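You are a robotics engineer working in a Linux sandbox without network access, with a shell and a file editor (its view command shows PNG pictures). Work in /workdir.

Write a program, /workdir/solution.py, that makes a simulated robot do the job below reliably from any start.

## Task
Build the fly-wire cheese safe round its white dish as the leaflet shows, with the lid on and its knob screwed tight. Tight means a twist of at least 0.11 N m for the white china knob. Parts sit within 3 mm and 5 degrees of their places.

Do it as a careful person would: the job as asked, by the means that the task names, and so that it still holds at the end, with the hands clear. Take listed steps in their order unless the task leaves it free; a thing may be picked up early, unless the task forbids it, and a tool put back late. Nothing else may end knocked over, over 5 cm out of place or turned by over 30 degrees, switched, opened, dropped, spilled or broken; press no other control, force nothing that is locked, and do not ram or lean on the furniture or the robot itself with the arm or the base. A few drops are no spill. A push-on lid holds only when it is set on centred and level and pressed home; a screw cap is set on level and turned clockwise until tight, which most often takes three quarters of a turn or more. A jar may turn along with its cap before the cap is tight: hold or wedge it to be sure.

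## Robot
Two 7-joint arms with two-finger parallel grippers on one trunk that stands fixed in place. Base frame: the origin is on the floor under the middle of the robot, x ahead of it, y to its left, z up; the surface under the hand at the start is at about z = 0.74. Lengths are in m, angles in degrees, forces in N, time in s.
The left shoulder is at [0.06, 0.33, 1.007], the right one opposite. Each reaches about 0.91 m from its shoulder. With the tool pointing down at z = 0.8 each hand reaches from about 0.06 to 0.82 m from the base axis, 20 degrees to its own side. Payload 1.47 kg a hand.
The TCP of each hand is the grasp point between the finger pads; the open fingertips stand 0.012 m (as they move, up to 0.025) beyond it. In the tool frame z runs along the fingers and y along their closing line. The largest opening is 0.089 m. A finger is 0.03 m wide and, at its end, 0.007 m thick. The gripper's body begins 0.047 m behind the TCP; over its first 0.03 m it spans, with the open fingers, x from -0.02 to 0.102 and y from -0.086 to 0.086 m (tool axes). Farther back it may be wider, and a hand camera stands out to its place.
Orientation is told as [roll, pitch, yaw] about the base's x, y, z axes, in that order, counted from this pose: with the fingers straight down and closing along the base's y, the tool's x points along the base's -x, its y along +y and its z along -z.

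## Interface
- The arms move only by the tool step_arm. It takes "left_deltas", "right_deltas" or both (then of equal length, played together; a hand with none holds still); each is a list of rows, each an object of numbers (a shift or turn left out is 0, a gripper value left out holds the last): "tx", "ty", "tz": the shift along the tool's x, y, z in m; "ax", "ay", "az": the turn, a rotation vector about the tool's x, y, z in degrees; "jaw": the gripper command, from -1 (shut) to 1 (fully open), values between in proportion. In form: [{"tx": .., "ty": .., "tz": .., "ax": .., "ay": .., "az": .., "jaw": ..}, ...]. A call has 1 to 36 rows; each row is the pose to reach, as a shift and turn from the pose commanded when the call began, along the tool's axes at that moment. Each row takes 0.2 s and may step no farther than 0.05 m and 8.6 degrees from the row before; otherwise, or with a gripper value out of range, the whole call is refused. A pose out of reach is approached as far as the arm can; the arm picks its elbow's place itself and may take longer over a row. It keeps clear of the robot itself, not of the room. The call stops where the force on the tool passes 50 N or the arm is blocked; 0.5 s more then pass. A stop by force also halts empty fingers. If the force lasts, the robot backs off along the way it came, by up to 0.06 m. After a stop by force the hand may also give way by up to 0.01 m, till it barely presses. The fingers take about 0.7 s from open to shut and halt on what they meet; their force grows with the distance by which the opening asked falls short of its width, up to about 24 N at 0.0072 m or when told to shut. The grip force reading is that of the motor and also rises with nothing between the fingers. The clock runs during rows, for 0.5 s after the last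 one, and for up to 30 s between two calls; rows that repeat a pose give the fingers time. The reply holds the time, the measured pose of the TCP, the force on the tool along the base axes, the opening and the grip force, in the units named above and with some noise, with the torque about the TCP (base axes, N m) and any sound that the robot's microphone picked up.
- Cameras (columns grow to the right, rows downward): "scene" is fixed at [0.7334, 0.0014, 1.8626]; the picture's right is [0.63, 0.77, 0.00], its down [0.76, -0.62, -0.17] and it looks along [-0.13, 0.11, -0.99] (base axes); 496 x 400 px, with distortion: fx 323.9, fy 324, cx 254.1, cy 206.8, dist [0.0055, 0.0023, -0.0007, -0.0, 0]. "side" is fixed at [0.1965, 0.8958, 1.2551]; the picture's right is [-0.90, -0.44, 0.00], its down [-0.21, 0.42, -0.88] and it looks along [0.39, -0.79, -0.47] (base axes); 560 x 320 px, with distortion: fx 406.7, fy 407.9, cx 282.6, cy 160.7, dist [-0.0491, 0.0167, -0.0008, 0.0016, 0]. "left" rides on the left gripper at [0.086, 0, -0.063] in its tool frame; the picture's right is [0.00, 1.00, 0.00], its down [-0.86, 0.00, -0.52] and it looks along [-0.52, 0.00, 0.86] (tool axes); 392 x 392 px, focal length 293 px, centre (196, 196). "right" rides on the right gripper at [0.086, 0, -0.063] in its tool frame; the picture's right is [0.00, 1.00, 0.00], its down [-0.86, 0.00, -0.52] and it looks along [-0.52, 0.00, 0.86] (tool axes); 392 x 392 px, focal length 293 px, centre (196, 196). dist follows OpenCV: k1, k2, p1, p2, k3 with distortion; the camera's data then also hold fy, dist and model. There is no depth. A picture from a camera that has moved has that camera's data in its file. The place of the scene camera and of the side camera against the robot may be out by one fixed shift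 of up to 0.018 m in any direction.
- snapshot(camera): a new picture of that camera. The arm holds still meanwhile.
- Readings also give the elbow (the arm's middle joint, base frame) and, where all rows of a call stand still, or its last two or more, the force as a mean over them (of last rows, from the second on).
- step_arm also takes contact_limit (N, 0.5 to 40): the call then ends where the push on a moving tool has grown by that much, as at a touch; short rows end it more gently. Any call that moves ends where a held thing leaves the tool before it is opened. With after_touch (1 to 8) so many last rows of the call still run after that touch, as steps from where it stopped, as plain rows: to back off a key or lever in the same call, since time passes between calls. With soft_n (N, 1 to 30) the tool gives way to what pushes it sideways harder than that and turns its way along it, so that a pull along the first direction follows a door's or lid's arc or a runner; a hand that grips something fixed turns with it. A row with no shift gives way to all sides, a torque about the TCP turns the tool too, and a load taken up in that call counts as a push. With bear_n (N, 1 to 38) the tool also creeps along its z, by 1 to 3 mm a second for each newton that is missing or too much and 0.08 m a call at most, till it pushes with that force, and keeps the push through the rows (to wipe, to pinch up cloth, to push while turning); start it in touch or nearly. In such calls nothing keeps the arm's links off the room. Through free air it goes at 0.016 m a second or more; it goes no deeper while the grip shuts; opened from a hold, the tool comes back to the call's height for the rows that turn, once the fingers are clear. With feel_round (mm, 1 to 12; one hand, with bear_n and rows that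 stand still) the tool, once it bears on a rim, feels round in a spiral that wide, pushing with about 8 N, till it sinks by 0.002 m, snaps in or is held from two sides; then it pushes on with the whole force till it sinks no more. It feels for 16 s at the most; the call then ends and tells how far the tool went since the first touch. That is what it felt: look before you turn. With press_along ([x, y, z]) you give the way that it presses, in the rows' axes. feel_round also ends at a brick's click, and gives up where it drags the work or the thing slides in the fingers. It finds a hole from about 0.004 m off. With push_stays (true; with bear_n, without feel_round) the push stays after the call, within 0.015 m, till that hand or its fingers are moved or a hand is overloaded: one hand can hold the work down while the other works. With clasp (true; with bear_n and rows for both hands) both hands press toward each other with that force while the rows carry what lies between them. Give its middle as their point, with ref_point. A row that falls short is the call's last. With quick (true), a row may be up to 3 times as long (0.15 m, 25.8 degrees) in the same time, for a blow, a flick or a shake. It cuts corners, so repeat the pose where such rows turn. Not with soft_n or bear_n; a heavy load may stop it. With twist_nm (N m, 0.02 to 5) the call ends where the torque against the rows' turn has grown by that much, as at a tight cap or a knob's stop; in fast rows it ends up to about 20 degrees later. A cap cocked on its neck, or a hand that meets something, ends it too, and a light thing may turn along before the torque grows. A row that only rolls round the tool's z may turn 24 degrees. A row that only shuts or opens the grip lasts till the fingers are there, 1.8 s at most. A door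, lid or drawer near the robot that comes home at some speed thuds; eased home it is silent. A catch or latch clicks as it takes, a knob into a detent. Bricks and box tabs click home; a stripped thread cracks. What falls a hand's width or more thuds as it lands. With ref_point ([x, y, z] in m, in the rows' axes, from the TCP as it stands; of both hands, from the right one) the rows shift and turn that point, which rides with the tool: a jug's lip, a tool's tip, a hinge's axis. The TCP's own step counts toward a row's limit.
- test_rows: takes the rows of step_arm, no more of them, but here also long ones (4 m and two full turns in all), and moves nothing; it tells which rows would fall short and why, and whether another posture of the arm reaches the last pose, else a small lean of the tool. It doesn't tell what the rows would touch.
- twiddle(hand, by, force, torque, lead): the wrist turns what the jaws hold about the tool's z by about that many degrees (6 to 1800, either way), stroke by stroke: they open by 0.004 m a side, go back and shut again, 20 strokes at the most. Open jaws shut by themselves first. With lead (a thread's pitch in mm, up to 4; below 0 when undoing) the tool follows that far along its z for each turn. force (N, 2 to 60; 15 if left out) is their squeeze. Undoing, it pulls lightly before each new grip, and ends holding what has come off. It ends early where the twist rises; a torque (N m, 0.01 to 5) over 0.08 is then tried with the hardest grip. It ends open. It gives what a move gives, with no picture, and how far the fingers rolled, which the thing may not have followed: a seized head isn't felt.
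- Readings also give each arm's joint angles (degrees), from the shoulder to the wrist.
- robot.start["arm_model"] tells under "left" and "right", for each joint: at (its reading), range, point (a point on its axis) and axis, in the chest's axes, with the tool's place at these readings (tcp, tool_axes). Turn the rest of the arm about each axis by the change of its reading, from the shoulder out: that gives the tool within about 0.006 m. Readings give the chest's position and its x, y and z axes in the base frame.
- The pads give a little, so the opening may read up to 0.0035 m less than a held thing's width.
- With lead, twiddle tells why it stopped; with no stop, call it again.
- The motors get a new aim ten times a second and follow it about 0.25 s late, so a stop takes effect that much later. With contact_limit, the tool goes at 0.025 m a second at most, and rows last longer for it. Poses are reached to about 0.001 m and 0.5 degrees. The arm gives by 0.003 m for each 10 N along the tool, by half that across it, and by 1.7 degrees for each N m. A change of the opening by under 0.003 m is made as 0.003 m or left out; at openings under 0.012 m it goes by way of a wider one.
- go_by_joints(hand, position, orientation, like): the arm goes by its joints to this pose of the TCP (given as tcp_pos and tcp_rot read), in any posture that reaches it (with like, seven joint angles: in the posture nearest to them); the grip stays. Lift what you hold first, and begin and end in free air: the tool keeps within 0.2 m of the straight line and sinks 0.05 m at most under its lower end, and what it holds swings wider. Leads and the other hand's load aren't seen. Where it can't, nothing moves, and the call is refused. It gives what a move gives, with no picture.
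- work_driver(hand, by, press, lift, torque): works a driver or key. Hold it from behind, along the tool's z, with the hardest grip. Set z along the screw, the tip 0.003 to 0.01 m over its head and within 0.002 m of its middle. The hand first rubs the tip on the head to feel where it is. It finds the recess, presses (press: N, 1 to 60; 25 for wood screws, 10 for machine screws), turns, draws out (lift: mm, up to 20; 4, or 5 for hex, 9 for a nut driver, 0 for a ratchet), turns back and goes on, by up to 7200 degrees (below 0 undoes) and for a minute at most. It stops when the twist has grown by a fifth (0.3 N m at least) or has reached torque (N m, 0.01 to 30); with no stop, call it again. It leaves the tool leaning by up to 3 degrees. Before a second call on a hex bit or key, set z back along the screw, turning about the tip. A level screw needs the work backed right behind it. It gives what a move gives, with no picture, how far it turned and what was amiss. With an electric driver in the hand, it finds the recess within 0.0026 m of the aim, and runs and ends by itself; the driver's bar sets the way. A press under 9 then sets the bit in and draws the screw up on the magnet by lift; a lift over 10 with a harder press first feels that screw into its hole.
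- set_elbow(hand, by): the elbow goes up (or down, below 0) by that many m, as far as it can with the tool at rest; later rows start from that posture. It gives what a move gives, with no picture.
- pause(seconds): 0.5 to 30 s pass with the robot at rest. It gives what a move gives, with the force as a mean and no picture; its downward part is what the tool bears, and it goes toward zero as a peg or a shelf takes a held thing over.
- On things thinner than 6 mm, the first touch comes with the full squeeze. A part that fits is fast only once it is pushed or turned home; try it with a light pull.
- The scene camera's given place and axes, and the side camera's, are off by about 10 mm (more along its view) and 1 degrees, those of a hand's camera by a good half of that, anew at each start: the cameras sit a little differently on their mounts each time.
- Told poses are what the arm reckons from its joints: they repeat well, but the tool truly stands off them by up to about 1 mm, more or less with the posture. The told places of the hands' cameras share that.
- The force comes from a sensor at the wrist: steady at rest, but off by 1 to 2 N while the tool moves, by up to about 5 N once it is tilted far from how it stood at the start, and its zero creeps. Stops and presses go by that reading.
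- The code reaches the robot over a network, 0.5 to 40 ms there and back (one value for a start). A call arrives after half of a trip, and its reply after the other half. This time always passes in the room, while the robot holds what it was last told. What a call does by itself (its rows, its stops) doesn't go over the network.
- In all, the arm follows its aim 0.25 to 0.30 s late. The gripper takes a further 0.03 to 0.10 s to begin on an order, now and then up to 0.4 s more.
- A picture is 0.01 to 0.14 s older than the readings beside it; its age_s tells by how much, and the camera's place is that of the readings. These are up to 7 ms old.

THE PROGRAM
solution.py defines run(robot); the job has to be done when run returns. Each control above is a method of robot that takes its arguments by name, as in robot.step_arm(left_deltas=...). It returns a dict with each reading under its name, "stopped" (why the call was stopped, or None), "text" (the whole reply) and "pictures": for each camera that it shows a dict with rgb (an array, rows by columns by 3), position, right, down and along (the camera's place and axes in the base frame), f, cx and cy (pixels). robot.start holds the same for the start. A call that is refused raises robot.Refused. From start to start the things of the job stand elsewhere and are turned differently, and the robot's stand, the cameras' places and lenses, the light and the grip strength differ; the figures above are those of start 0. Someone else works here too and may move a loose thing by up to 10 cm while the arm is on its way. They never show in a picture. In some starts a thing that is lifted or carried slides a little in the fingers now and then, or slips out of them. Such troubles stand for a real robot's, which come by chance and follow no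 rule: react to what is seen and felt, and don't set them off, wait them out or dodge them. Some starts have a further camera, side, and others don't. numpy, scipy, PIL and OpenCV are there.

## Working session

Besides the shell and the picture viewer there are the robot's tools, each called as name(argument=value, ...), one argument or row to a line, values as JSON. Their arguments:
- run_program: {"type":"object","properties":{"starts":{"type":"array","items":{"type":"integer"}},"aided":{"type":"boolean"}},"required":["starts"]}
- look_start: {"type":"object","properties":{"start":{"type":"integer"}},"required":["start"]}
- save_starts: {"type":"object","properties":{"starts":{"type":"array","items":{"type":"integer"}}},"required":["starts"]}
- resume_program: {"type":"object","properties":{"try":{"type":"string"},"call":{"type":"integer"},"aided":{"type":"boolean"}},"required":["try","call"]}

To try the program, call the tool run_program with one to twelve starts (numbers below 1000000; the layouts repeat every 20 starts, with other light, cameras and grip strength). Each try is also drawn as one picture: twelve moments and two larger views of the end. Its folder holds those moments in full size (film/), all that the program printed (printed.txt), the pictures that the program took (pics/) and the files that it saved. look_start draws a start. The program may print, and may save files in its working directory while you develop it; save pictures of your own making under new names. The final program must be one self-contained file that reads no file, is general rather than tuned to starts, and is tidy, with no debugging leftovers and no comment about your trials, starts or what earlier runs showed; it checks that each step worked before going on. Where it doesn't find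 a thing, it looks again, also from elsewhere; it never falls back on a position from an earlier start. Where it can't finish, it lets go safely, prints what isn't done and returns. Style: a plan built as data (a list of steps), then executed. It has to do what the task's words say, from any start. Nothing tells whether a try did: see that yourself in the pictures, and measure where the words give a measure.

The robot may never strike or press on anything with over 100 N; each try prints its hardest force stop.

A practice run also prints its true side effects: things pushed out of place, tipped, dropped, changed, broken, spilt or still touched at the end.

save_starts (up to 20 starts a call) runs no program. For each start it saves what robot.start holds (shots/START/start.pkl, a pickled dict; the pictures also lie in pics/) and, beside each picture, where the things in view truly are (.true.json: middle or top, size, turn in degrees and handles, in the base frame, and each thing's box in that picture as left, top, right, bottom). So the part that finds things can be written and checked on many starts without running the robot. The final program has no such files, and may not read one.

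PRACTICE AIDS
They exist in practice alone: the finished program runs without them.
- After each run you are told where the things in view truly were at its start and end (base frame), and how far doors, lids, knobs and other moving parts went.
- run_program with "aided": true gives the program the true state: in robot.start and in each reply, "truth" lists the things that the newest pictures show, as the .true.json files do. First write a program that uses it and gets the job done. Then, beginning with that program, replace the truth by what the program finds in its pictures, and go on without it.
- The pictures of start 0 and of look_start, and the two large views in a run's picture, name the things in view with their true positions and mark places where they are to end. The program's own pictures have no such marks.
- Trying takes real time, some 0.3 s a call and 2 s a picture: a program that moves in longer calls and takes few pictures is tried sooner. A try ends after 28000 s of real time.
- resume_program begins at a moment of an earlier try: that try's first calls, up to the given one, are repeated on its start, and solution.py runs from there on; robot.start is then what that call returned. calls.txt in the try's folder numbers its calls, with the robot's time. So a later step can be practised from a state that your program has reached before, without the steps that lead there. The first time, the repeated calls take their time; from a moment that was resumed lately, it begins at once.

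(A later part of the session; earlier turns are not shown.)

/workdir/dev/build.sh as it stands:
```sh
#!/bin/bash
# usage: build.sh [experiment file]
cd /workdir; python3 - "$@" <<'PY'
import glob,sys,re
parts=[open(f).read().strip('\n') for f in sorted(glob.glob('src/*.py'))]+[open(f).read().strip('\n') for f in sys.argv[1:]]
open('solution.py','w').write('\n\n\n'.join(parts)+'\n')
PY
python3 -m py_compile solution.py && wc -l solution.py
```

```bash
cd /workdir && cat src/70_planning.py src/90_plan.py
```

```text
# -------------------------------------------------------------------------------- grips and ways

VIEW_BACK, HOVER, LIFT = 0.055, 0.025, 0.035
LEAST_GAP, LEAST_SPARE = 0.004, 0.006


def effort(arm, stages, opening=0.0, obstacles=None):
    """The cost of each option, given as a row of the tool's poses; infinite if out of reach or in the way."""
    stages = np.stack(stages, -3)
    joints, spare = solve(arm.side, stages)
    cost = np.where(spare > LEAST_SPARE, strain(joints, spare), np.inf).reshape(-1, stages.shape[-3]).max(1)
    joints = joints.reshape(len(cost), -1, 7)
    cost[np.ptp(joints, axis=1).max(1) > 60] = np.inf
    able = np.isfinite(cost)
    if obstacles is not None and able.any():
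        gaps = obstacles.gaps(*arm_balls(arm.side, joints[able].reshape(-1, 7), hand_balls(opening)))
        gaps = gaps.reshape(able.sum(), -1).min(1)
        cost[able] += np.where(gaps > LEAST_GAP, np.maximum(0.02 - gaps, 0) / 0.01, np.inf)
    return cost.reshape(stages.shape[:-3])


def grip_costs(scene, arm, thing, gone=(), more=()):
    """The cost of taking a thing by each of its grips, with some things gone and some more in the way."""
    how = HANDLING[thing.kind]
    tools = thing.place @ how.grips
    stages = [tools @ pose(z=-VIEW_BACK), tools, pose(z=LIFT) @ tools]
    return effort(arm, stages, how.opening, scene.obstacles(arm, [thing, *gone], more)) + how.costs


def seat_costs(scene, arm, thing, goals, locals_, entry):
    """The cost of setting a thing on each goal (rows) from each of its poses in the hand (columns)."""
    how = HANDLING[thing.kind]
    tools = np.asarray(goals)[:, None] @ np.linalg.inv(locals_)
    stages = [pose(z=entry + HOVER) @ tools, tools, tools @ pose(z=-VIEW_BACK)]
    return effort(arm, stages, how.opening, scene.obstacles(arm, [thing]))


def choose(scene, thing, goals, upright=False, sliding=False):
    """The cost, arm and grip of the easiest way to bring a thing to one of the goals."""
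    how, options = HANDLING[thing.kind], []
    for arm in scene.arms:
        costs = np.where(upright & ~how.upright, np.inf, grip_costs(scene, arm, thing))
        able = np.isfinite(costs)
        if able.any() and sliding:
            tools = [place @ how.grips[able] for place in between(thing.place, goals[0], (0, 0.5, 1))]
            costs[able] += effort(arm, tools, how.opening, scene.obstacles(arm, scene.group(thing.root)))
        elif able.any():
            costs[able] += seat_costs(scene, arm, thing, goals, np.linalg.inv(how.grips[able]), how.entry).min(0)
        options.append((costs.min(), arm, how.grips[costs.argmin()]))
    return min(options, key=lambda option: option[0])


def lookout(scene, thing, tool, guides):
    """A pose at or somewhat above `tool` from which the camera sees enough of the guides past a held part."""
    arm, turn = thing.holder, pose(yaw=yaw_of(tool))
    shifts = carry(turn, [(0, 0, 0), *product((0, -0.02, 0.02, -0.04, 0.04), (0, -0.03, 0.03), (0.025, 0.06, 0.1))])
    tools = np.array([shifted(tool, shift) for shift in shifts])
    costs = effort(arm, [tools], arm.opening, scene.obstacles(arm)) + np.linalg.norm(shifts, axis=1) / 0.04
    for i in np.flatnonzero(np.isfinite(costs)):
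        camera, sight = tools[i] @ arm.mount, np.zeros((2, 2))
        cover = pairs(scene.standing()) + [(finger_shape(arm.opening), tools[i]), (thing.shape, tools[i] @ thing.local)]
        for shape, place in pairs(guides):
            points, ways = shape.outline(carry(inverse(place), camera[:3, 3]), FOCAL)
            points, ways = carry(place, points), ways @ place[:3, :3].T
            seen = carry(inverse(camera), points)
            shown = (np.abs(seen[:, :2]) < 0.62 * seen[:, 2:]).all(1) & ~hidden(points, camera[:3, 3], cover)
            normals = unit(np.cross(ways, points - camera[:3, 3]))[shown, :2]
            sight += normals.T @ normals
        costs[i] += 20 / (np.linalg.eigvalsh(sight)[0] + 1)
    return tools[costs.argmin()]


def route(scene, arm, goal):
    """Postures by way of which the arm gets to a posture, clear of everything and, with a load, low."""
    obstacles, riders, loaded = scene.obstacles(arm), scene.riders(arm), bool(scene.group(arm))
    ends = np.array([arm.joints, goal])
    tools = link_frames(arm.side, ends)[-1]
    end_gaps = obstacles.gaps(*arm_balls(arm.side, ends, riders))

    @cache
    def crowding(a, b):
        joints = np.linspace(a, b, 3 + int((np.abs(np.subtract(b, a)) * (1, 1, 1, 1, 0.5, 0.5, 0.3)).max() / 1.5))
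        gaps = obstacles.gaps(*arm_balls(arm.side, joints, riders))
        off = np.linalg.norm(link_frames(arm.side, joints)[-1][:, None, :3, 3] - tools[:, :3, 3], axis=2)
        wanted = np.minimum(0.04, (end_gaps + 0.3 * off).min(1))
        clear = (gaps > np.minimum(0.008, (end_gaps - 0.002 + 0.1 * off).min(1))).all()
        return 200 * np.maximum(wanted - gaps, 0).max() if clear else np.inf

    def length(way):
        points = link_frames(arm.side, way)[-1][:, :3, 3]
        heights = (points[1:, 2] + points[:-1, 2]) / 2 - TABLE
        return len(way) + loaded * 100 * np.linalg.norm(np.diff(points, axis=0), axis=1) @ heights

    def above(tool):
        rises = (np.arange(0.82, 1.2, 0.025) if loaded else np.arange(0.88, 1.2, 0.06)) - tool[2, 3]
        postures = [solve(arm.side, raised(arm.side, tool, rise)) for rise in rises[rises > 0.02]]
        return [[]] + [[tuple(joints[0])] for joints, spare in postures if spare[0] > 0]

    best_cost, best = np.inf, None
    for aside in ((0, 0, 0), (-0.04, 0, 0), (0, 0.04, 0), (0, -0.04, 0), (0.04, 0, 0)):
        choices = product(([], [PARKING]), *(above(shifted(tool, aside)) for tool in tools))
        ways = [[tuple(ends[0]), *up, *middle, *down, tuple(ends[1])] for middle, up, down in choices]
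        for cost, way in sorted(zip(map(length, ways), ways), key=lambda option: option[0]):
            for a, b in zip(way, way[1:]):
                cost += crowding(a, b) if cost < best_cost else 0
            if cost < best_cost:
                best_cost, best = cost, way
        if best is not None:
            return np.array(best[1:])
    raise Trouble(f"no clear way was found for the {arm.side} arm")


def room_for(scene, thing, places, around):
    """The gap between a thing at each of these places and the table's edge or the (shape, pose) pairs around."""
    hx, hy, _ = thing.shape.corners(np.eye(4)).max((0, 1))
    footprint = np.array(list(product(spread(-hx, hx, 0.02), spread(-hy, hy, 0.02), [0.008])))
    points = footprint @ places[:, :3, :3].transpose(0, 2, 1) + places[:, None, :3, 3]
    edge = np.minimum(points[..., :2] - scene.table[0], scene.table[1] - points[..., :2]).min((1, 2))
    return np.minimum(Obstacles(around).gaps(points, 0.0), edge + 0.005)


def free_spots(scene, thing, near, reserved=()):
    """Places on the table with room for a part and well within reach, the best ones first."""
    spots = np.array([pose(x, y, TABLE, yaw_of(near)) for x, y in product(*map(spread, *scene.table, (0.012, 0.012)))])
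    reach = np.min([np.linalg.norm(spots[:, :2, 3] - at[:2], axis=1) for at in SHOULDERS.values()], 0)
    gaps = room_for(scene, thing, spots, pairs(scene.standing([thing])) + list(reserved))
    costs = np.linalg.norm((spots - near)[:, :2, 3], axis=1) / 0.2 + np.maximum(np.abs(reach - 0.5) - 0.1, 0) / 0.03
    costs += np.where(gaps > 0.007, np.maximum(0.06 - gaps, 0) / 0.02 + 0.02 / np.maximum(gaps, 0.007), np.inf)
    return spots[np.argsort(costs)[:min(120, np.isfinite(costs).sum())]]


def ease_of_building(scene, places):
    """The cost of reaching all seats that are still free, with the base at each of these places."""
    total, offsets = np.zeros(len(places)), {"base": np.eye(4)}
    for kind, how in HANDLING.items():
        loose = [thing for thing in scene.all(kind) if thing.seat is None]
        if how.seats:
            offsets[kind] = offsets[how.holder] @ how.seats[0]
        if how.seats and loose:
            side = min(SHOULDERS, key=lambda side: np.linalg.norm(SHOULDERS[side] - loose[0].place[:3, 3]))
            usable = how.upright | (kind != "knob")
            for seat in free_seats(scene, kind):
                goals = pose(z=how.entry + HOVER) @ places @ offsets[how.holder] @ how.seats[seat]
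                joints, spare = solve(side, goals[:, None] @ how.grips[usable])
                costs = np.where(spare > LEAST_SPARE + 0.004, strain(joints, spare), 30).reshape(len(places), -1)
                total += (costs + how.costs[usable]).min(1)
    return total


def ease_of_fetching(scene, place, gone):
    """The cost of taking each part in its turn, past the safe as it will stand at this place."""
    total, gone, safe = 0.0, [scene.one("base"), scene.one("dish"), *gone], [(SHAPES["safe"], place)]
    for kind in ("post", "panel", "frame", "lid", "knob"):
        for thing in nearest_first([thing for thing in scene.all(kind) if thing not in gone]):
            total += min(12, *(grip_costs(scene, arm, thing, gone, safe).min() for arm in scene.arms))
            gone.append(thing)
    return total


def nearest_first(things):
    return sorted(things, key=lambda thing: min(np.linalg.norm(at - thing.place[:3, 3]) for at in SHOULDERS.values()))


def free_seats(scene, kind):
    return [i for i in range(len(HANDLING[kind].seats)) if all(thing.seat != i for thing in scene.all(kind))]


def slides(scene, thing, shifts, yaws, movable=()):
    """Places that a thing can slide to in a straight line, with their costs and the movable things in the way."""
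    moves = np.array([(x, y, yaw) for x, y, yaw in product(shifts, shifts, yaws)])
    ways = np.array([[shifted(thing.place @ pose(yaw=share * yaw), (share * x, share * y, 0)) for x, y, yaw in moves]
                     for share in np.linspace(0, 1, 5)])

    def crowding(things):
        gaps = np.array([room_for(scene, thing, places, pairs(things)) for places in ways])
        clear = (gaps > np.minimum(0.012, gaps[0] - 0.001)).all(0)
        return np.where(clear, np.maximum(0.04 - gaps[-1], 0) / 0.02, np.inf)

    costs = np.hypot(*moves.T[:2]) / 0.05 + np.abs(moves[:, 2]) / 20 + 3 * np.any(moves, axis=1)
    costs += crowding(scene.standing([*scene.group(thing), *movable]))
    ways, costs = ways[:, np.isfinite(costs)], costs[np.isfinite(costs)]
    hindrances = np.array([crowding([other]) for other in movable]).reshape(-1, len(costs))
    in_the_way = [[other for other, cost in zip(movable, column) if cost == np.inf] for column in hindrances.T]
    return ways[-1], costs + np.minimum(hindrances, 4).sum(0), in_the_way
# ----------------------------------------------------------------------------------------- steps

STROKE, THREAD, TIGHT = 260, 0.001, 0.18


def bring_base_near(scene):
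    """Slides the empty base to where its seats are easy to reach, if that is worth it."""
    base, movable = scene.one("base"), [scene.one(kind) for kind in ("frame", "lid", "knob", "dish")]
    places, costs, in_the_way = slides(scene, base, np.arange(-9, 10) * 0.02, (0, -15, 15, -30, 30), movable)
    costs += ease_of_building(scene, places)
    for i in sorted(np.argsort(costs)[:25], key=lambda i: costs[i] + ease_of_fetching(scene, places[i], in_the_way[i])):
        if np.allclose(places[i], base.place):
            return
        if np.isfinite(shove_grip(scene, base, places[i])[0]):
            for thing in in_the_way[i]:
                set_aside(scene, thing, [(base.shape, place) for place in between(base.place, places[i], (0.5, 1))])
            return shove(scene, base, places[i])


def bring_panels_near(scene):
    """Draws the panel rack a little nearer if its farthest panel is hard to reach."""
    rack, how = scene.one("panel_rack"), HANDLING["panel"]
    panels = nearest_first([panel for panel in scene.all("panel") if panel.holder is rack])
    if not panels or min(grip_costs(scene, arm, panels[-1]).min() for arm in scene.arms) < 2.5:
        return
    places, costs, _ = slides(scene, rack, np.arange(-8, 9) * 0.005, (0, -8, 8, -15, 15, -22, 22))
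    tools = (places @ panels[-1].local)[:, None] @ how.grips
    reach = [effort(arm, [tools @ pose(z=-VIEW_BACK), pose(z=LIFT) @ tools]) for arm in scene.arms]
    costs += 3 * np.min(reach + how.costs, (0, 2))
    costs[~np.less([apart(place, scene.homes[rack]) for place in places], (0.043, 23)).all(1)] = np.inf
    if np.isfinite(costs.min()) and not np.allclose(places[costs.argmin()], rack.place):
        shove(scene, panels[0], places[costs.argmin()])


def set_aside(scene, thing, reserved=(), serves=lambda: True):
    """Moves a part to a free spot on the table that `serves`."""
    start = thing.local
    for spot in free_spots(scene, thing, start, reserved):
        thing.local = spot
        good, thing.local = serves(), start
        goals = np.array([spot @ pose(yaw=yaw) for yaw in QUARTERS])
        if good and np.isfinite(choose(scene, thing, goals)[0]):
            pick_up(scene, thing, lambda: goals)
            return set_down(scene, thing, [spot])
    raise Trouble(f"no free spot was found for the {thing.kind}")


def fetch(scene, thing, goals, upright):
    """Picks a thing up for its goals; if no grip serves at both ends, it is first set down nearer."""
    def serves():
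        return np.isfinite(choose(scene, thing, goals(), upright)[0])

    if thing.holder is None and not serves():
        set_aside(scene, thing, serves=serves)
    pick_up(scene, thing, goals, upright)


def fit_part(scene, kind):
    """Puts the next part of a kind into the farthest of its free seats."""
    how = HANDLING[kind]
    holder = scene.one(how.holder)
    loose = nearest_first([thing for thing in scene.all(kind) if thing.seat is None])
    thing = next((thing for thing in loose if thing.holder is not thing.rack), loose[0])
    shoulder = min(SHOULDERS.values(), key=lambda shoulder: np.linalg.norm(shoulder - thing.place[:3, 3]))
    seat = max(free_seats(scene, kind), key=lambda i: np.linalg.norm((holder.place @ how.seats[i])[:3, 3] - shoulder))
    fetch(scene, thing, lambda: holder.place @ how.seats[seat] @ how.turns, upright=kind == "knob")
    arm = thing.holder
    insert(scene, thing, holder, how.seats[seat] @ how.turns, how.entry)
    check_seated(scene, arm, thing)
    thing.seat = seat


def screw_knob(scene):
    """Turns the knob down its stud, stroke by stroke, and then tight."""
    knob, how = scene.one("knob"), HANDLING["knob"]

    def wound_back():
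        costs = [np.median(grip_costs(scene, arm, knob)[how.upright]) for arm in scene.arms]
        arm, grip = scene.arms[np.argmin(costs)], how.grips[how.upright][0]
        wrist = SENSES[arm.side][6] * solve(arm.side, knob.place @ grip)[0][0, 6]
        return min(costs), arm, grip @ pose(yaw=-STROKE / 2 - wrist)

    arm, grip = take(scene, knob, wound_back)
    arm.roll(90, 15, bear_n=3, twist_nm=0.1)
    tight = False
    for _ in range(14):
        free = arm.roll(STROKE / 2 - arm.wrist, 10, 0.0007, twist_nm=0.06)
        sunk = (arm.wrist + STROKE / 2) / 360 * THREAD
        knob.local = shifted(knob.local, -min(sunk, knob.local[2, 3] - BOSS_TOP) * UP)
        tight = not free and tighten(arm)
        if tight:
            break
        arm.jaws(0.042)
        arm.roll(-STROKE / 2 - arm.wrist, 22)
        arm.slide(knob.place @ grip)
        arm.jaws(0)
    let_go(arm, knob, knob.holder, knob.place)
    if not tight:
        raise Trouble("the knob has not come tight")
    check_seated(scene, arm, knob)


def tighten(arm):
    """Turns on in small steps; tells whether the twist has come to that of a tight knob."""
    twists = [0.0]
    while arm.wrist < 160 and len(twists) < 25 and min(twists[-2:]) < TIGHT:
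        arm.play([{"az": 1.0}] + [{"az": 2.0}] * 3, arm.aim @ pose(yaw=2))
        twists.append(arm.torque[2])
    return min(twists[-2:]) >= TIGHT


def clear_hands(scene):
    for arm in scene.arms:
        park(scene, arm)


def empty_hands(scene):
    """Puts back what the hands hold; where that fails, it first looks over the table."""
    for thing in filter(None, [held(scene, arm) for arm in scene.arms]):
        try:
            put_back(scene, thing)
        except Trouble:
            survey(scene)
            if isinstance(thing.holder, Arm):
                put_back(scene, thing)


def let_go_safely(scene):
    """Puts back what the hands hold, or else sets it on the table, and takes them clear."""
    try:
        empty_hands(scene)
    except Trouble:
        for thing in filter(None, [held(scene, arm) for arm in scene.arms]):
            set_down(scene, thing, free_spots(scene, thing, thing.place))
    clear_hands(scene)


PLAN = [
    ("find the parts", survey),
    ("bring the panels within reach", bring_panels_near),
    ("set the base within reach", bring_base_near),
    ("put the dish into the recess", fit_part, "dish"),
    *[(f"stand post {number} in the base", fit_part, "post") for number in range(1, 5)],
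    ("see that the panels are still within reach", bring_panels_near),
    *[(f"slide panel {number} into the grooves", fit_part, "panel") for number in range(1, 5)],
    ("set the top frame on the pegs", fit_part, "frame"),
    ("put the lid on", fit_part, "lid"),
    ("set the knob on its stud", fit_part, "knob"),
    ("screw the knob tight", screw_knob),
    ("take the hands clear", clear_hands),
]


def carry_out(robot, scene, title, action, *arguments, attempts=4):
    """Does a step; after a trouble it empties the hands, looks round and tries again. Tells if it is done."""
    for attempt in range(attempts):
        try:
            if attempt and action is not survey:
                empty_hands(scene)
                survey(scene)
            action(scene, *arguments)
            return True
        except (Trouble, robot.Refused) as trouble:
            print(f"{title}: {trouble}")
    return False


def run(robot):
    scene = Scene(robot)
    for number, step in enumerate(PLAN):
        if not carry_out(robot, scene, *step):
            carry_out(robot, scene, "let go safely", let_go_safely, attempts=2)
            print("Not done: " + "; ".join(title for title, *_ in PLAN[number:]))
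            return
    print("The cheese safe is built and its knob is tight.")
```

```bash
cd /workdir && cat src/80_skills.py
```

```text
# ---------------------------------------------------------------------------------------- skills

def drive(scene, arm, joints):
    """Takes an arm to a posture by a clear way, and minds what it holds."""
    if np.abs(arm.joints - joints).max() > 1:
        for posture in route(scene, arm, joints):
            arm.swing(posture)
            check_hold(scene, arm)
            if arm.stopped:
                raise Trouble(f"the {arm.side} arm was stopped on its way")


def park(scene, arm):
    drive(scene, arm, arm.parking)


def travel(scene, arm, tool):
    """Takes an arm to a pose of its tool, with the other arm out of the way."""
    joints, spare = solve(arm.side, tool)
    if spare[0] < 0:
        raise Trouble(f"a place is out of the {arm.side} arm's reach")
    park(scene, scene.other(arm))
    if apart(arm.place, tool)[0] < 0.012 and np.abs(arm.joints - joints[0]).max() < 15:
        arm.slide(tool)
    else:
        drive(scene, arm, joints[0])


def held(scene, arm):
    return next((thing for thing in scene.things if thing.holder is arm), None)


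def lose(thing):
    """Notes that a part has fallen; it is to be looked for on the table."""
    thing.seat = None
    thing.put(None, pose(*thing.place[:2, 3], TABLE, yaw_of(thing.place)))


def check_hold(scene, arm):
    thing = held(scene, arm)
    if thing and arm.opening < HANDLING[thing.kind].width - 0.004:
        lose(thing)
        raise Trouble(f"the {thing.kind} has slipped out of the fingers")


def survey_pictures(scene, arm, shift=(0.0, 0.0)):
    out, pictures = np.sign(SHOULDERS[arm.side][1]), []
    if not held(scene, arm):
        arm.jaws(WIDEST)
    for x, y, heading, slant in ((0.6, 0.28, 0, -5), (0.55, 0.05, -90, 0), (0.55, 0.27, 90, 0)):
        travel(scene, arm, view_pose(MOUNT, (x + shift[0], (y + shift[1]) * out, TABLE), 0.55, heading * out, slant))
        pictures.append(scene.look(arm))
    return pictures


def survey(scene):
    """Looks over the table with both hands, again from elsewhere if need be, till all things are found."""
    for shift in ((0.0, 0.0), (-0.1, -0.03), (-0.02, 0.05)):
        views = [survey_pictures(scene, arm, shift) for arm in scene.arms]
        if not scene.calibrated:
            for pictures in views:
                scene.calibrate(pictures)
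            scene.search(sum(views, []), roughly=True)
            for pictures in views:
                scene.calibrate(pictures, [scene.one(kind) for kind in ("base", "frame", "lid")])
            scene.calibrated = True
            turn_parking_outward(scene)
        missing = scene.search(sum(views, []))
        if not missing:
            scene.homes = {thing: thing.local for thing in scene.things if thing.holder is None} | scene.homes
            return
    raise Trouble("not found: " + ", ".join(missing))


def turn_parking_outward(scene):
    """Has each arm wait as far to its own side as the wall lets it."""
    for arm in scene.arms:
        postures = np.array([(heading, *PARKING[1:]) for heading in range(-30, 1, 5)], float)
        gaps = Obstacles(scene.room()).gaps(*arm_balls(arm.side, postures, hand_balls(WIDEST)))
        arm.parking = postures[np.argmax(np.minimum(gaps, 0.05))]


def observe(scene, arm, thing):
    """Looks at a thing and measures it with all that it stands together with."""
    picture = scene.look(arm)
    if not scene.confirm([picture], thing.root, ON_TABLE):
        raise Trouble(f"the {thing.root.kind} is not where it was")
    return picture


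def find_grooves(pictures, post):
    """Turns a post's pose by quarter turns till its grooves lie where the pictures are dark."""
    scores = np.zeros(4)
    for picture, i in product(pictures, range(4)):
        side = post.place @ pose(0, 0, POST_LENGTH, QUARTERS[i])
        facing = unit(carry(inverse(side), picture.camera[:3, 3])[:2])[0]
        spots = [(0.01, -0.007), (0.01, -0.003)] if facing > 0.7 else [(0.007, 0), (0.008, 0)]
        points = carry(side, [[(x, y, z) for x, z in spots] for y in (-0.007, 0, 0.007)])
        light = np.log(picture.rgb.astype(np.float32).mean(2) + 3)
        left, middle, right = sample(light, picture.project(points)).mean(1)
        scores[i] += (facing > -0.7) * ((left + right) / 2 - middle - 0.3)
    post.local = post.local @ pose(yaw=QUARTERS[np.argmax(scores + np.roll(scores, -1))])


def take(scene, thing, chooser):
    """Grips a thing as `chooser` proposes, once a close look has shown it to be where it is expected."""
    how, pictures = HANDLING[thing.kind], []
    for _ in range(5):
        cost, arm, grip = chooser()
        if not np.isfinite(cost):
            raise Trouble(f"no grip was found for the {thing.kind}")
        expected = thing.place
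        arm.jaws(how.opening)
        travel(scene, arm, expected @ grip @ pose(z=-VIEW_BACK))
        pictures.append(observe(scene, arm, thing))
        if thing.kind == "post":
            find_grooves(pictures, thing)
        if np.less(apart(expected, thing.place), (0.005, 4)).all():
            break
    else:
        raise Trouble(f"the {thing.kind} keeps showing elsewhere")
    tool = thing.place @ grip
    arm.slide(tool @ pose(z=-0.04))
    if arm.slide(tool, 0.004, contact_limit=8):
        arm.jaws(0)
        if abs(arm.opening - how.width) < 0.003:
            return arm, grip
        arm.jaws(how.opening)
    arm.slide(tool @ pose(z=-VIEW_BACK))
    raise Trouble(f"the {thing.kind} was not gripped")


def pick_up(scene, thing, goals, upright=False):
    arm, grip = take(scene, thing, lambda: choose(scene, thing, goals(), upright))
    miss = inverse(arm.place) @ thing.place @ grip
    thing.holder, thing.local = arm, pose(miss[0, 3], 0, miss[2, 3], pitch=pitch_of(miss)) @ inverse(grip)
    arm.slide(shifted(arm.aim, LIFT * UP), 0.006)
    check_hold(scene, arm)
    taken = thing.place
    measure_in_hand(scene, scene.look(arm), thing)
    slid = taken[2, 3] - thing.place[2, 3]
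    if slid > 0.009 and not thing.rack:
        raise Trouble(f"the {thing.kind} has slid to the fingertips")
    if slid > 0.004:
        arm.slide(shifted(arm.aim, slid * UP), 0.006)


def let_go(arm, thing, holder, place):
    arm.jaws(HANDLING[thing.kind].opening)
    thing.put(holder, place)
    arm.slide(arm.aim @ pose(z=-VIEW_BACK), 0.01)


def measure_in_hand(scene, picture, thing):
    """Measures how far a part has slid and swung in the fingers; tells whether it was seen."""
    how = HANDLING[thing.kind]
    pinch = pose(z=how.depth, pitch=pitch_of(-thing.local))
    drops = np.arange(0.006, 0.031 if thing.rack else 0.019, 0.006)
    return scene.confirm([picture], thing, how.slack, pinch, drops=drops, sure=0.4)


def find_toe(picture, panel):
    """Swings a held panel's pose till its near lower corner lies where its green ends in the picture."""
    end = np.sign(panel.local[0, 0]) * PANEL_HALF
    hinge, angles = pose(0.85 * end, 0, PANEL_HEIGHT), np.sign(end) * np.arange(6, -6, -0.05)
    swings = np.array([hinge @ pose(pitch=angle) @ inverse(hinge) for angle in angles])
    toes = np.array([(end, y, BEVEL, 1) for y in (-0.001, 0, 0.001)]) @ (panel.place @ swings).transpose(0, 2, 1)
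    pixels = picture.project(toes[..., :3])
    colours = sample(picture.rgb.astype(np.float32), pixels, cv2.INTER_CUBIC).mean(1).clip(0) + 3
    tint = np.log(colours / colours[:, 1:2]) * (1, 0, 0.6)
    unlike = np.linalg.norm(tint - np.median(tint[:20], axis=0), axis=1)
    if unlike.max() > 0.11:
        border = np.argmax(unlike > unlike[np.argmax(unlike > 0.11):][:14].max() / 2)
        rise = np.gradient(sample(picture.colours, pixels, cv2.INTER_CUBIC)[..., 0].mean(1))
        rise *= np.exp(-((np.arange(len(rise)) - border - 2) / 7) ** 2)
        panel.local = panel.local @ swings[rise.argmax() if rise.max() > 0.55 * picture.grain else border]


def line_up(scene, thing, guides, close):
    """Measures, in one picture, a held part and the things that it meets first on the way into its seat."""
    arm, root = thing.holder, guides[0].root
    check_hold(scene, arm)
    picture = scene.look(arm)
    if not (close or scene.confirm([picture], root, ON_TABLE) or scene.confirm([picture], root, ON_TABLE, by=guides)):
        raise Trouble(f"the {root.kind} is not where it was")
    if not measure_in_hand(scene, picture, thing):
        raise Trouble(f"the {thing.kind} is not seen as it should lie in the fingers")
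    if thing.kind == "panel":
        find_toe(picture, thing)
    scene.confirm([picture], root, [0.001, 0.001, 0, 0, 0, 0], by=guides, widths=(0, 1))


def lower(arm, thing, goal, entry):
    """Lowers a held thing till it rests or catches; tells how far above the goal that is."""
    def height():
        return thing.place[2, 3] - goal[2, 3]

    free = arm.torque
    for end, step, limit in ((max(entry - 0.01, -0.008), 0.002, 3), (-0.008, 0.004, 5)):
        for _ in range(3):
            before = height()
            arrived = arm.slide(shifted(arm.aim, (end - before) * UP), step, contact_limit=limit)
            if thing.kind == "panel" and abs((arm.torque - free) @ arm.place[:3, 1]) > 0.16:
                return height()
            if arrived:
                break
            if height() < 0.002 or before - height() < 0.0007:
                return height()
    return height()


def insert(scene, thing, holder, seats, entry):
    """Brings a held part over the easiest of some seats, lines it up by sight, lowers it home and lets go."""
    arm = thing.holder
    costs = seat_costs(scene, arm, thing, holder.place @ seats, thing.local[None], entry)[:, 0]
    if not np.isfinite(costs.min()):
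        raise Trouble(f"the {thing.kind}'s seat is out of reach with this grip")
    local, home, guides = seats[costs.argmin()], min(entry / 2, 0.007), [holder]
    if holder.kind == "base" and thing.kind in ("panel", "frame"):
        guides = [post for post in scene.all("post") if np.linalg.norm((post.local - local)[:2, 3]) < 0.11]

    def over(height):
        return shifted(holder.place @ local, (entry + height) * UP) @ inverse(thing.local)

    for _ in range(4):
        travel(scene, arm, lookout(scene, thing, over(HOVER), guides))
        line_up(scene, thing, guides, close=False)
        for _ in range(3):
            arm.slide(over(0.02), 0.015)
            arm.slide(over(0.005), 0.005, contact_limit=5)
            line_up(scene, thing, guides, close=True)
            if np.less(apart(thing.place, over(0.005) @ thing.local), (0.0025, 1.5)).all():
                break
            arm.slide(shifted(arm.aim, 0.012 * UP))
        arm.slide(over(0.003))
        above = lower(arm, thing, holder.place @ local, entry)
        if above > home and thing.kind in ("post", "frame", "knob"):
            arm.bear(8, feel_round=3)
            above = thing.place[2, 3] - (holder.place @ local)[2, 3]
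        if above < home:
            return let_go(arm, thing, holder, holder.place @ local)
        arm.slide(shifted(arm.aim, (entry + HOVER - above) * UP), 0.006)
    raise Trouble(f"the {thing.kind} does not go into its seat")


def looks_at(scene, arm, thing):
    """Pictures of a thing: from where the arm is, and then from two other sides."""
    yield scene.look(arm)
    middle, headings = thing.shape.corners(thing.place).mean((0, 1)), np.arange(0, 360, 30)
    views = np.array([view_pose(arm.mount, middle, 0.24, heading, 35) for heading in headings])
    costs = effort(arm, [views], arm.opening, scene.obstacles(arm))
    for _ in range(2):
        if np.isfinite(costs.min()):
            travel(scene, arm, views[costs.argmin()])
            yield scene.look(arm)
            costs[np.cos(np.radians(headings - headings[costs.argmin()])) > 0.6] = np.inf


def check_seated(scene, arm, thing):
    """Measures a part that has just been let go; it has to lie at its seat."""
    local, found = thing.local, None
    for picture in looks_at(scene, arm, thing):
        if scene.confirm([picture], thing.root, ON_TABLE) and scene.confirm([picture], thing, IN_SEAT):
            found, thing.local = thing.local, local
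            if np.less(apart(found, local), (0.003, 4)).all():
                if thing.kind in ("dish", "frame", "lid"):
                    thing.local = pose(*found[:2, 3], local[2, 3], yaw_of(found))
                return
    if found is None:
        lose(thing)
        raise Trouble(f"the {thing.kind} is not in its seat")
    thing.local = found
    raise Trouble(f"the {thing.kind} does not lie as it should")


def set_down(scene, thing, spots):
    """Sets a held part on the table at the first of these spots that its arm can serve."""
    arm, foot = thing.holder, thing.shape.corners(np.eye(4))[..., 2].min()
    for spot in spots:
        goals = np.array([spot @ pose(z=-foot, yaw=yaw) for yaw in QUARTERS])
        costs = seat_costs(scene, arm, thing, goals, thing.local[None], 0.0)[:, 0]
        if np.isfinite(costs.min()):
            goal = goals[costs.argmin()]
            travel(scene, arm, shifted(goal, HOVER * UP) @ inverse(thing.local))
            measure_in_hand(scene, scene.look(arm), thing)
            arm.slide(shifted(goal, 0.015 * UP) @ inverse(thing.local))
            if lower(arm, thing, goal, 0.0) > 0.008:
                arm.slide(shifted(arm.aim, LIFT * UP), 0.006)
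                raise Trouble(f"something is in the way under the {thing.kind}")
            return let_go(arm, thing, None, goal)
    raise Trouble(f"no free spot was found for the {thing.kind}")


def put_back(scene, thing):
    """Puts a held part into a free slot of its rack, or else on the table near where it first lay."""
    if thing.rack:
        taken = [other.local for other in scene.all(thing.kind) if other.holder is thing.rack]
        slots = [slot for slot in SLOTS[thing.kind] if all(apart(slot, other)[0] > 0.01 for other in taken)]
        seats = np.array([slot @ pose(yaw=yaw) for slot in slots for yaw in (0, 180)])
        insert(scene, thing, thing.rack, seats, RACK_ENTRY)
    else:
        set_down(scene, thing, free_spots(scene, thing, scene.homes[thing]))


def shove(scene, handle, place):
    """Slides what `handle` stands in, or is, to another place on the table."""
    root = handle.root
    arm, _ = take(scene, handle, lambda: shove_grip(scene, handle, place))
    offset = inverse(root.place) @ arm.aim
    if handle is root:
        arm.slide(shifted(arm.aim, 0.003 * UP), 0.002)
    arm.slide(shifted(place, 0.003 * UP * (handle is root)) @ offset, 0.006, 2.0, contact_limit=20)
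    root.local = pose(*(arm.place @ inverse(offset))[:2, 3], TABLE, yaw_of(arm.place @ inverse(offset)))
    if handle is root:
        arm.slide(shifted(arm.aim, -0.003 * UP), 0.002)
    let_go(arm, handle, handle.holder, handle.place)
    observe(scene, arm, root)


def shove_grip(scene, handle, place):
    return choose(scene, handle, [place @ inverse(handle.root.place) @ handle.place], upright=True, sliding=True)
```

```bash
cd /workdir && cat dev/dbg.py && cat dev/sum.sh && cat dev/exp.sh && cat dev/restore.py && cat dev/expJ.py && cat dev/w.py && cat dev/lib.py | head -80
```

```text
import pickle, time
np.set_printoptions(precision=1, suppress=True, linewidth=200)
DBG = dict(n=0, t=0, truth={}, log=open('log.txt', 'w', buffering=1))
def say(*a): print(f"{DBG['t']:.0f}", *a, file=DBG['log'])
def lean_of(m): return np.degrees(np.arccos(np.clip(m[2, 2], -1, 1)))
def p6(m): return np.r_[m[:3, 3] * 1e3, Rotation.from_matrix(m[:3, :3]).as_rotvec(degrees=True)]
_read = Arm.read
def read(self, r):
    _read(self, r); DBG['t'] = r['time']; self.reply = r
    snd = [l for l in r.get('text', '').split('\n') if 'sound' in l or 'heard' in l]
    if self.stopped or snd: say('   stop', self.side[0], str(self.stopped)[:70], self.place[:3, 3] * 1e3, 'F', self.force, *snd)
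Arm.read = read
_look = Scene.look
def look(self, arm):
    p = _look(self, arm); DBG['n'] += 1; p.n = DBG['n']
    st = dict(rgb=p.rgb, f=p.focal, cx=p.centre[0] + .5, cy=p.centre[1] + .5, side=arm.side, tool=p.tool, opening=arm.opening, mount=arm.mount,
              things=[(t.kind, self.things.index(t.holder) if isinstance(t.holder, Thing) else t.holder and t.holder.side, t.local) for t in self.things])
    st['rgb'] = cv2.imencode('.png', p.rgb)[1]; pickle.dump(st, open(f"p{p.n:03d}.pkl", 'wb')); return p
Scene.look = look
_measure = Scene.measure
def measure(self, pictures, thing, doubt, pivot=None, search=True, by=None):
    f = _measure(self, pictures, thing, doubt, pivot, search, by); d = np.asarray(doubt, float); x = np.zeros(6); x[d > 0] = f.x
    if thing.kind != 'leaflet': say(f"   p{pictures[0].n} {thing.kind}{'@hand' if isinstance(thing.holder, Arm) else '/' + by[0].kind if by else ''} {f.support:.2f}/{f.count}", (x * [1e3, 1e3, 1e3, 1, 1, 1])[d > 0])
    return f
Scene.measure = measure
def traced(name, after=lambda r, *a: ''):
    fn = globals()[name]
    def w(*a, **k):
        try: r = fn(*a, **k)
        except Exception as e: say(' ', name, 'RAISED', repr(e)[:200]); raise
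        say(' ', name, after(r, *a)); return r
    globals()[name] = w
traced('take', lambda r, sc, t, c: f"{t.kind} {r[0].side} tilt {180 - lean_of(r[1]):.0f} w={r[0].opening * 1e3:.1f} at {t.place[:2, 3] * 1e3} q={r[0].joints.round()}")
traced('lower', lambda r, arm, t, goal, e: f"above {r * 1e3:.1f} err {p6(inverse(goal) @ t.place)} F {arm.force}")
traced('shove', lambda r, sc, h, place: f"{h.root.kind} miss {p6(inverse(place) @ h.root.place)}")
traced('tighten', lambda r, arm: f"{r} wrist {arm.wrist:.0f} T {arm.torque * 100}")
traced('measure_in_hand', lambda r, sc, p, t: f"{t.kind} {r} p{p.n} {p6(t.local)}")
traced("insert"); traced('check_seated'); traced('survey')
_roll = Arm.roll
def roll(self, *a, **k):
    r = _roll(self, *a, **k); say('   roll', round(a[0]), r, f'wrist {self.wrist:.0f} z {self.place[2, 3] * 1e3:.1f} w {self.opening * 1e3:.1f}', 'F', self.force, 'T', self.torque * 100); return r
Arm.roll = roll
_init = Scene.__init__
def init(self, robot): _init(self, robot); DBG['scene'] = self
Scene.__init__ = init
_bear = Arm.bear
def bear(self, *a, **k):
    _bear(self, *a, **k); say('   bear', a, k, self.place[:3, 3] * 1e3, self.force)
Arm.bear = bear
def announce(title, action):
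    def w(*a): say('==', title); return action(*a)
    return globals()['survey'] if action.__name__ == 'survey' else w
PLAN = [(t, announce(t, a), *r) for t, a, *r in PLAN]
#!/bin/bash
for d in "$@"; do echo -n "${d##*start}: "; grep -E "^[0-9]+ ==|lower |RAISED|bear" $d/log.txt | sed -E 's/ err.*//; s/^[0-9]+ +//; s/lower above //; s/bear.*/B/; s/.*RAISED.*/!/; s/== (slide|stand|put|set|the|see|bring|screw|take|find)? ?(the )?(..).*/|\3/' | tr '\n' ' ' | sed -E 's/\|pa \|pa/|/; s/\|th //; s/\|ba //; s/\|ha//'; echo; done
#!/bin/bash
# exp.sh experiment run pic
cd /workdir; echo "RUN, PIC = '$2', $3" > /tmp/cfg.py; dev/build.sh dev/dbg.py dev/restore.py /tmp/cfg.py dev/$1.py; grep snapshot runs/$2/calls.txt | sed -n "$3p"
def restore(robot, run, n):
    """The scene as it was at picture n of a run."""
    import glob
    d = glob.glob(f'/workdir/runs/{run}*')[0]; sc = Scene(robot); arms = {a.side: a for a in sc.arms}
    for k in range(7, n + 1):
        st = pickle.load(open(f'{d}/p{k:03d}.pkl', 'rb')); arms[st['side']].mount = st['mount']
    for t, (k, h, l) in zip(sc.things, st['things']):
        t.holder = sc.things[h] if isinstance(h, int) else h and arms[h]; t.local = l
        how = HANDLING.get(t.kind)
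        if how and isinstance(t.holder, Thing) and t.holder.kind == how.holder:
            t.seat = int(np.argmin([apart(s, l)[0] for s in how.seats]))
        if t.kind in KIT: sc.homes[t] = pose(*t.place[:2, 3], TABLE, yaw_of(t.place))
    S = pickle.load(open('/workdir/dev/scenes.pkl', 'rb'))[int(d.split('start')[-1]) % 20]
    for k, p in S['places'].items(): sc.homes[sc.one(k)] = p
    sc.table, sc.wall, sc.calibrated = S['table'], S['wall'], True; turn_parking_outward(sc)
    return sc
def save(name, pic): cv2.imwrite(name + '.png', pic.rgb[:, :, ::-1])
def run(robot):
    sc = restore(robot, RUN, PIC); np.set_printoptions(precision=1, suppress=True, linewidth=200)
    p = nearest_first(sc.all('panel'))[0]
    goal = pose(0.55, 0.52, TABLE, 90)
    pick_up(sc, p, lambda: np.array([goal, goal @ pose(yaw=180)]), True); arm = p.holder
    goal = min((goal, goal @ pose(yaw=180)), key=lambda g: seat_costs(sc, arm, p, g[None], p.local[None], 0)[0, 0])
    travel(sc, arm, shifted(goal, 0.02 * UP) @ inverse(p.local))
    lean = pose(0.55, 0.52, TABLE + 0.004, 0, 25) @ pose(yaw=yaw_of(goal))
    arm.slide(lean @ inverse(p.local)); arm.jaws(0.08); arm.slide(shifted(arm.aim, 0.1 * UP))
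    p.put(None, pose(0.55, 0.52, TABLE + 0.003, 0, 90) @ pose(yaw=yaw_of(goal)))
    travel(sc, arm, view_pose(arm.mount, (0.6, 0.52, TABLE), 0.3, 0, 20)); pic = sc.look(arm); save('a', pic)
    f = sc.measure([pic], p, [0.01, 0.01, 0, 5, 0, 0], pose(*carry(p.place, (0, 0, 0.05))))
    f = sc.measure([pic], p, [0.003, 0.003, 0, 2, 0, 0], pose(*carry(p.place, (0, 0, 0.05)))); print('fit', f.support, f.count, p6(p.place))
    up = np.sign(p.place[2, 1]); arm.jaws(0.03)
    for x in (0.0, 0.0605):
        tool = pose(*carry(p.place, (x, 0, 0.052))[:2], TABLE + 0.0253, yaw_of(p.place) + 90) @ DOWN
        tool = min((tool, tool @ pose(yaw=180)), key=lambda t: abs(solve('left', t)[0][0, 6]))
        travel(sc, arm, shifted(tool, 0.03 * UP)); save(f'b{x}', sc.look(arm)); arm.slide(shifted(tool, 0.012 * UP))
        ok = arm.slide(shifted(tool, -0.003 * UP), 0.001, contact_limit=2); arm.rest()
        print(x, ok, 'tip above table', (arm.place[2, 3] - 0.0253 - TABLE) * 1e3, arm.force)
        if x == 0: arm.slide(shifted(tool, 0.03 * UP))
    arm.jaws(0); print('width', arm.opening * 1e3, arm.force); save('c', sc.look(arm))
    arm.slide(shifted(arm.aim, 0.04 * UP), 0.004); print('lifted', arm.opening * 1e3, arm.force, arm.torque * 100, arm.stopped); save('d', sc.look(arm))
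    cv2.imwrite('e.png', robot.snapshot(camera='scene')['pictures']['scene']['rgb'][:, :, ::-1])
from lib import *
# w.py run:n[h|r] ... ; overlays with the poses known at the NEXT picture if suffix +
ims=[]
for a in sys.argv[1:]:
    run,n=a.split(':'); k=int(n.rstrip('hr+')); sc,arm,pic=load(run,k)
    if '+' in n:
        s2,_,_=load(run,k+1)
        for t,u in zip(sc.things,s2.things):
            if (isinstance(t.holder,Arm))==(isinstance(u.holder,Arm)): t.local=u.local
        pic.load={t:t.place for t in sc.group(arm)}
    ims.append(cv2.resize(pic.rgb[:,:,::-1],None,fx=2,fy=2,interpolation=cv2.INTER_CUBIC) if 'r' in n else overlay(sc,pic,sc.group(arm),S=6,crop=True) if 'h' in n else overlay(sc,pic,S=2))
sheet(ims,cols=min(3,len(ims)),H=520)
import glob,pickle,json,sys,time,types
for _f in sorted(glob.glob('/workdir/src/*.py')): exec(compile(open(_f).read(),_f,'exec'))
from mont import mont
def lean_of(m): return np.degrees(np.arccos(np.clip(m[2, 2], -1, 1)))
np.set_printoptions(precision=4,suppress=True,linewidth=170)
def fake_robot(r): return types.SimpleNamespace(start=r)
def oldpic(f,arm):
    r=pickle.load(open('/workdir/runs/'+f+'.pkl','rb')); arm.read(r['last'])
    return Picture(r['pictures'][arm.side],arm)
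def draw(fit,S=3,crop=True,gamma=0.75,size=620):
    ims={}
    for pic,px,n,_ in fit.lines():
        if id(pic) not in ims: ims[id(pic)]=[cv2.resize((255*(pic.rgb[:,:,::-1]/255.)**gamma).astype(np.uint8),None,fx=S,fy=S,interpolation=cv2.INTER_CUBIC),[]]
        im,al=ims[id(pic)]; al+=list(px)
        for p in px: cv2.circle(im,tuple(int(v) for v in np.round((p+.5)*S-.5)),1,(0,0,255),-1)
    out=[]
    for im,al in ims.values():
        if crop and al:
            lo=np.maximum((np.min(al,0)-12)*S,0).astype(int); hi=((np.max(al,0)+12)*S).astype(int); im=im[lo[1]:hi[1],lo[0]:hi[0]]
        f=min(1,size/max(im.shape)); out.append(cv2.resize(im,None,fx=f,fy=f,interpolation=cv2.INTER_AREA))
    return out
def sheet(ims,out='/workdir/pics/a.png',cols=4,H=480):
    rows=[]
    for i in range(0,len(ims),cols):
        r=np.zeros((H,cols*H,3),np.uint8)
        for j,im in enumerate(ims[i:i+cols]):
            s=H/max(im.shape[:2]); im=cv2.resize(im,None,fx=s,fy=s,interpolation=cv2.INTER_AREA)[:H,:H]; r[:im.shape[0],j*H:j*H+im.shape[1]]=im
        rows.append(r)
    cv2.imwrite(out,np.vstack(rows))
def rdir(s): return f"{'014' if s<10 else '015'}_start{s}"
def startof(s): return pickle.load(open(f'/workdir/runs/{rdir(s)}/start.pkl','rb'))
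def kind_of(n): return ('post_rack' if n=='post rack' else 'panel_rack' if n=='panel rack' else 'post' if 'post' in n else 'panel' if 'panel' in n else 'base' if 'base' in n else 'frame' if 'frame' in n else 'lid' if 'lid' in n else 'dish' if 'dish' in n else 'knob' if 'knob' in n else n)
def truth(s):
    out={}
    for t in startof(s)['truth']: out.setdefault(kind_of(t['name']),[]).append(pose(*t['centre'][:2],TABLE,t.get('yaw',0)))
    return out
def load(run,n):
    d=glob.glob(f'/workdir/runs/{run}*')[0]; st=pickle.load(open(f'{d}/p{n:03d}.pkl','rb'))
    sc=Scene(fake_robot(startof(0))); arms={a.side:a for a in sc.arms}; arm=arms[st['side']]
    arm.place,arm.opening,arm.mount=st['tool'],st['opening'],st['mount']
    for t,(k,h,l) in zip(sc.things,st['things']): t.holder=sc.things[h] if isinstance(h,int) else h and arms[h]; t.local=l
    st['rgb']=cv2.imdecode(st['rgb'],1)
    return sc,arm,Picture(st,arm,sc.group(arm))
def overlay(sc,pic,things=None,S=3,crop=False,size=900):
    things=things or [t for t in sc.things if t.root.local is not None and t.kind!='leaflet']
    f=Fit.__new__(Fit); f.layout=lambda x:[(pic,pic.camera,*p) for p in pairs(things)]; f.doubt=np.ones(1); f.x=np.zeros(1); f.cover=sc.cover([pic],things)
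    return draw(f,S=S,crop=crop,size=size)[0]
```

```bash
cd /workdir && dev/build.sh && (timeout 560 python3 dev/mock.py 2>&1 | tail -30)
```

```text
1640 solution.py
Traceback (most recent call last):
  File "/workdir/dev/mock.py", line 4, in <module>
    SC=pickle.load(open('scenes.pkl','rb'))
                   ~~~~^^^^^^^^^^^^^^^^^^^
FileNotFoundError: [Errno 2] No such file or directory: 'scenes.pkl'
```

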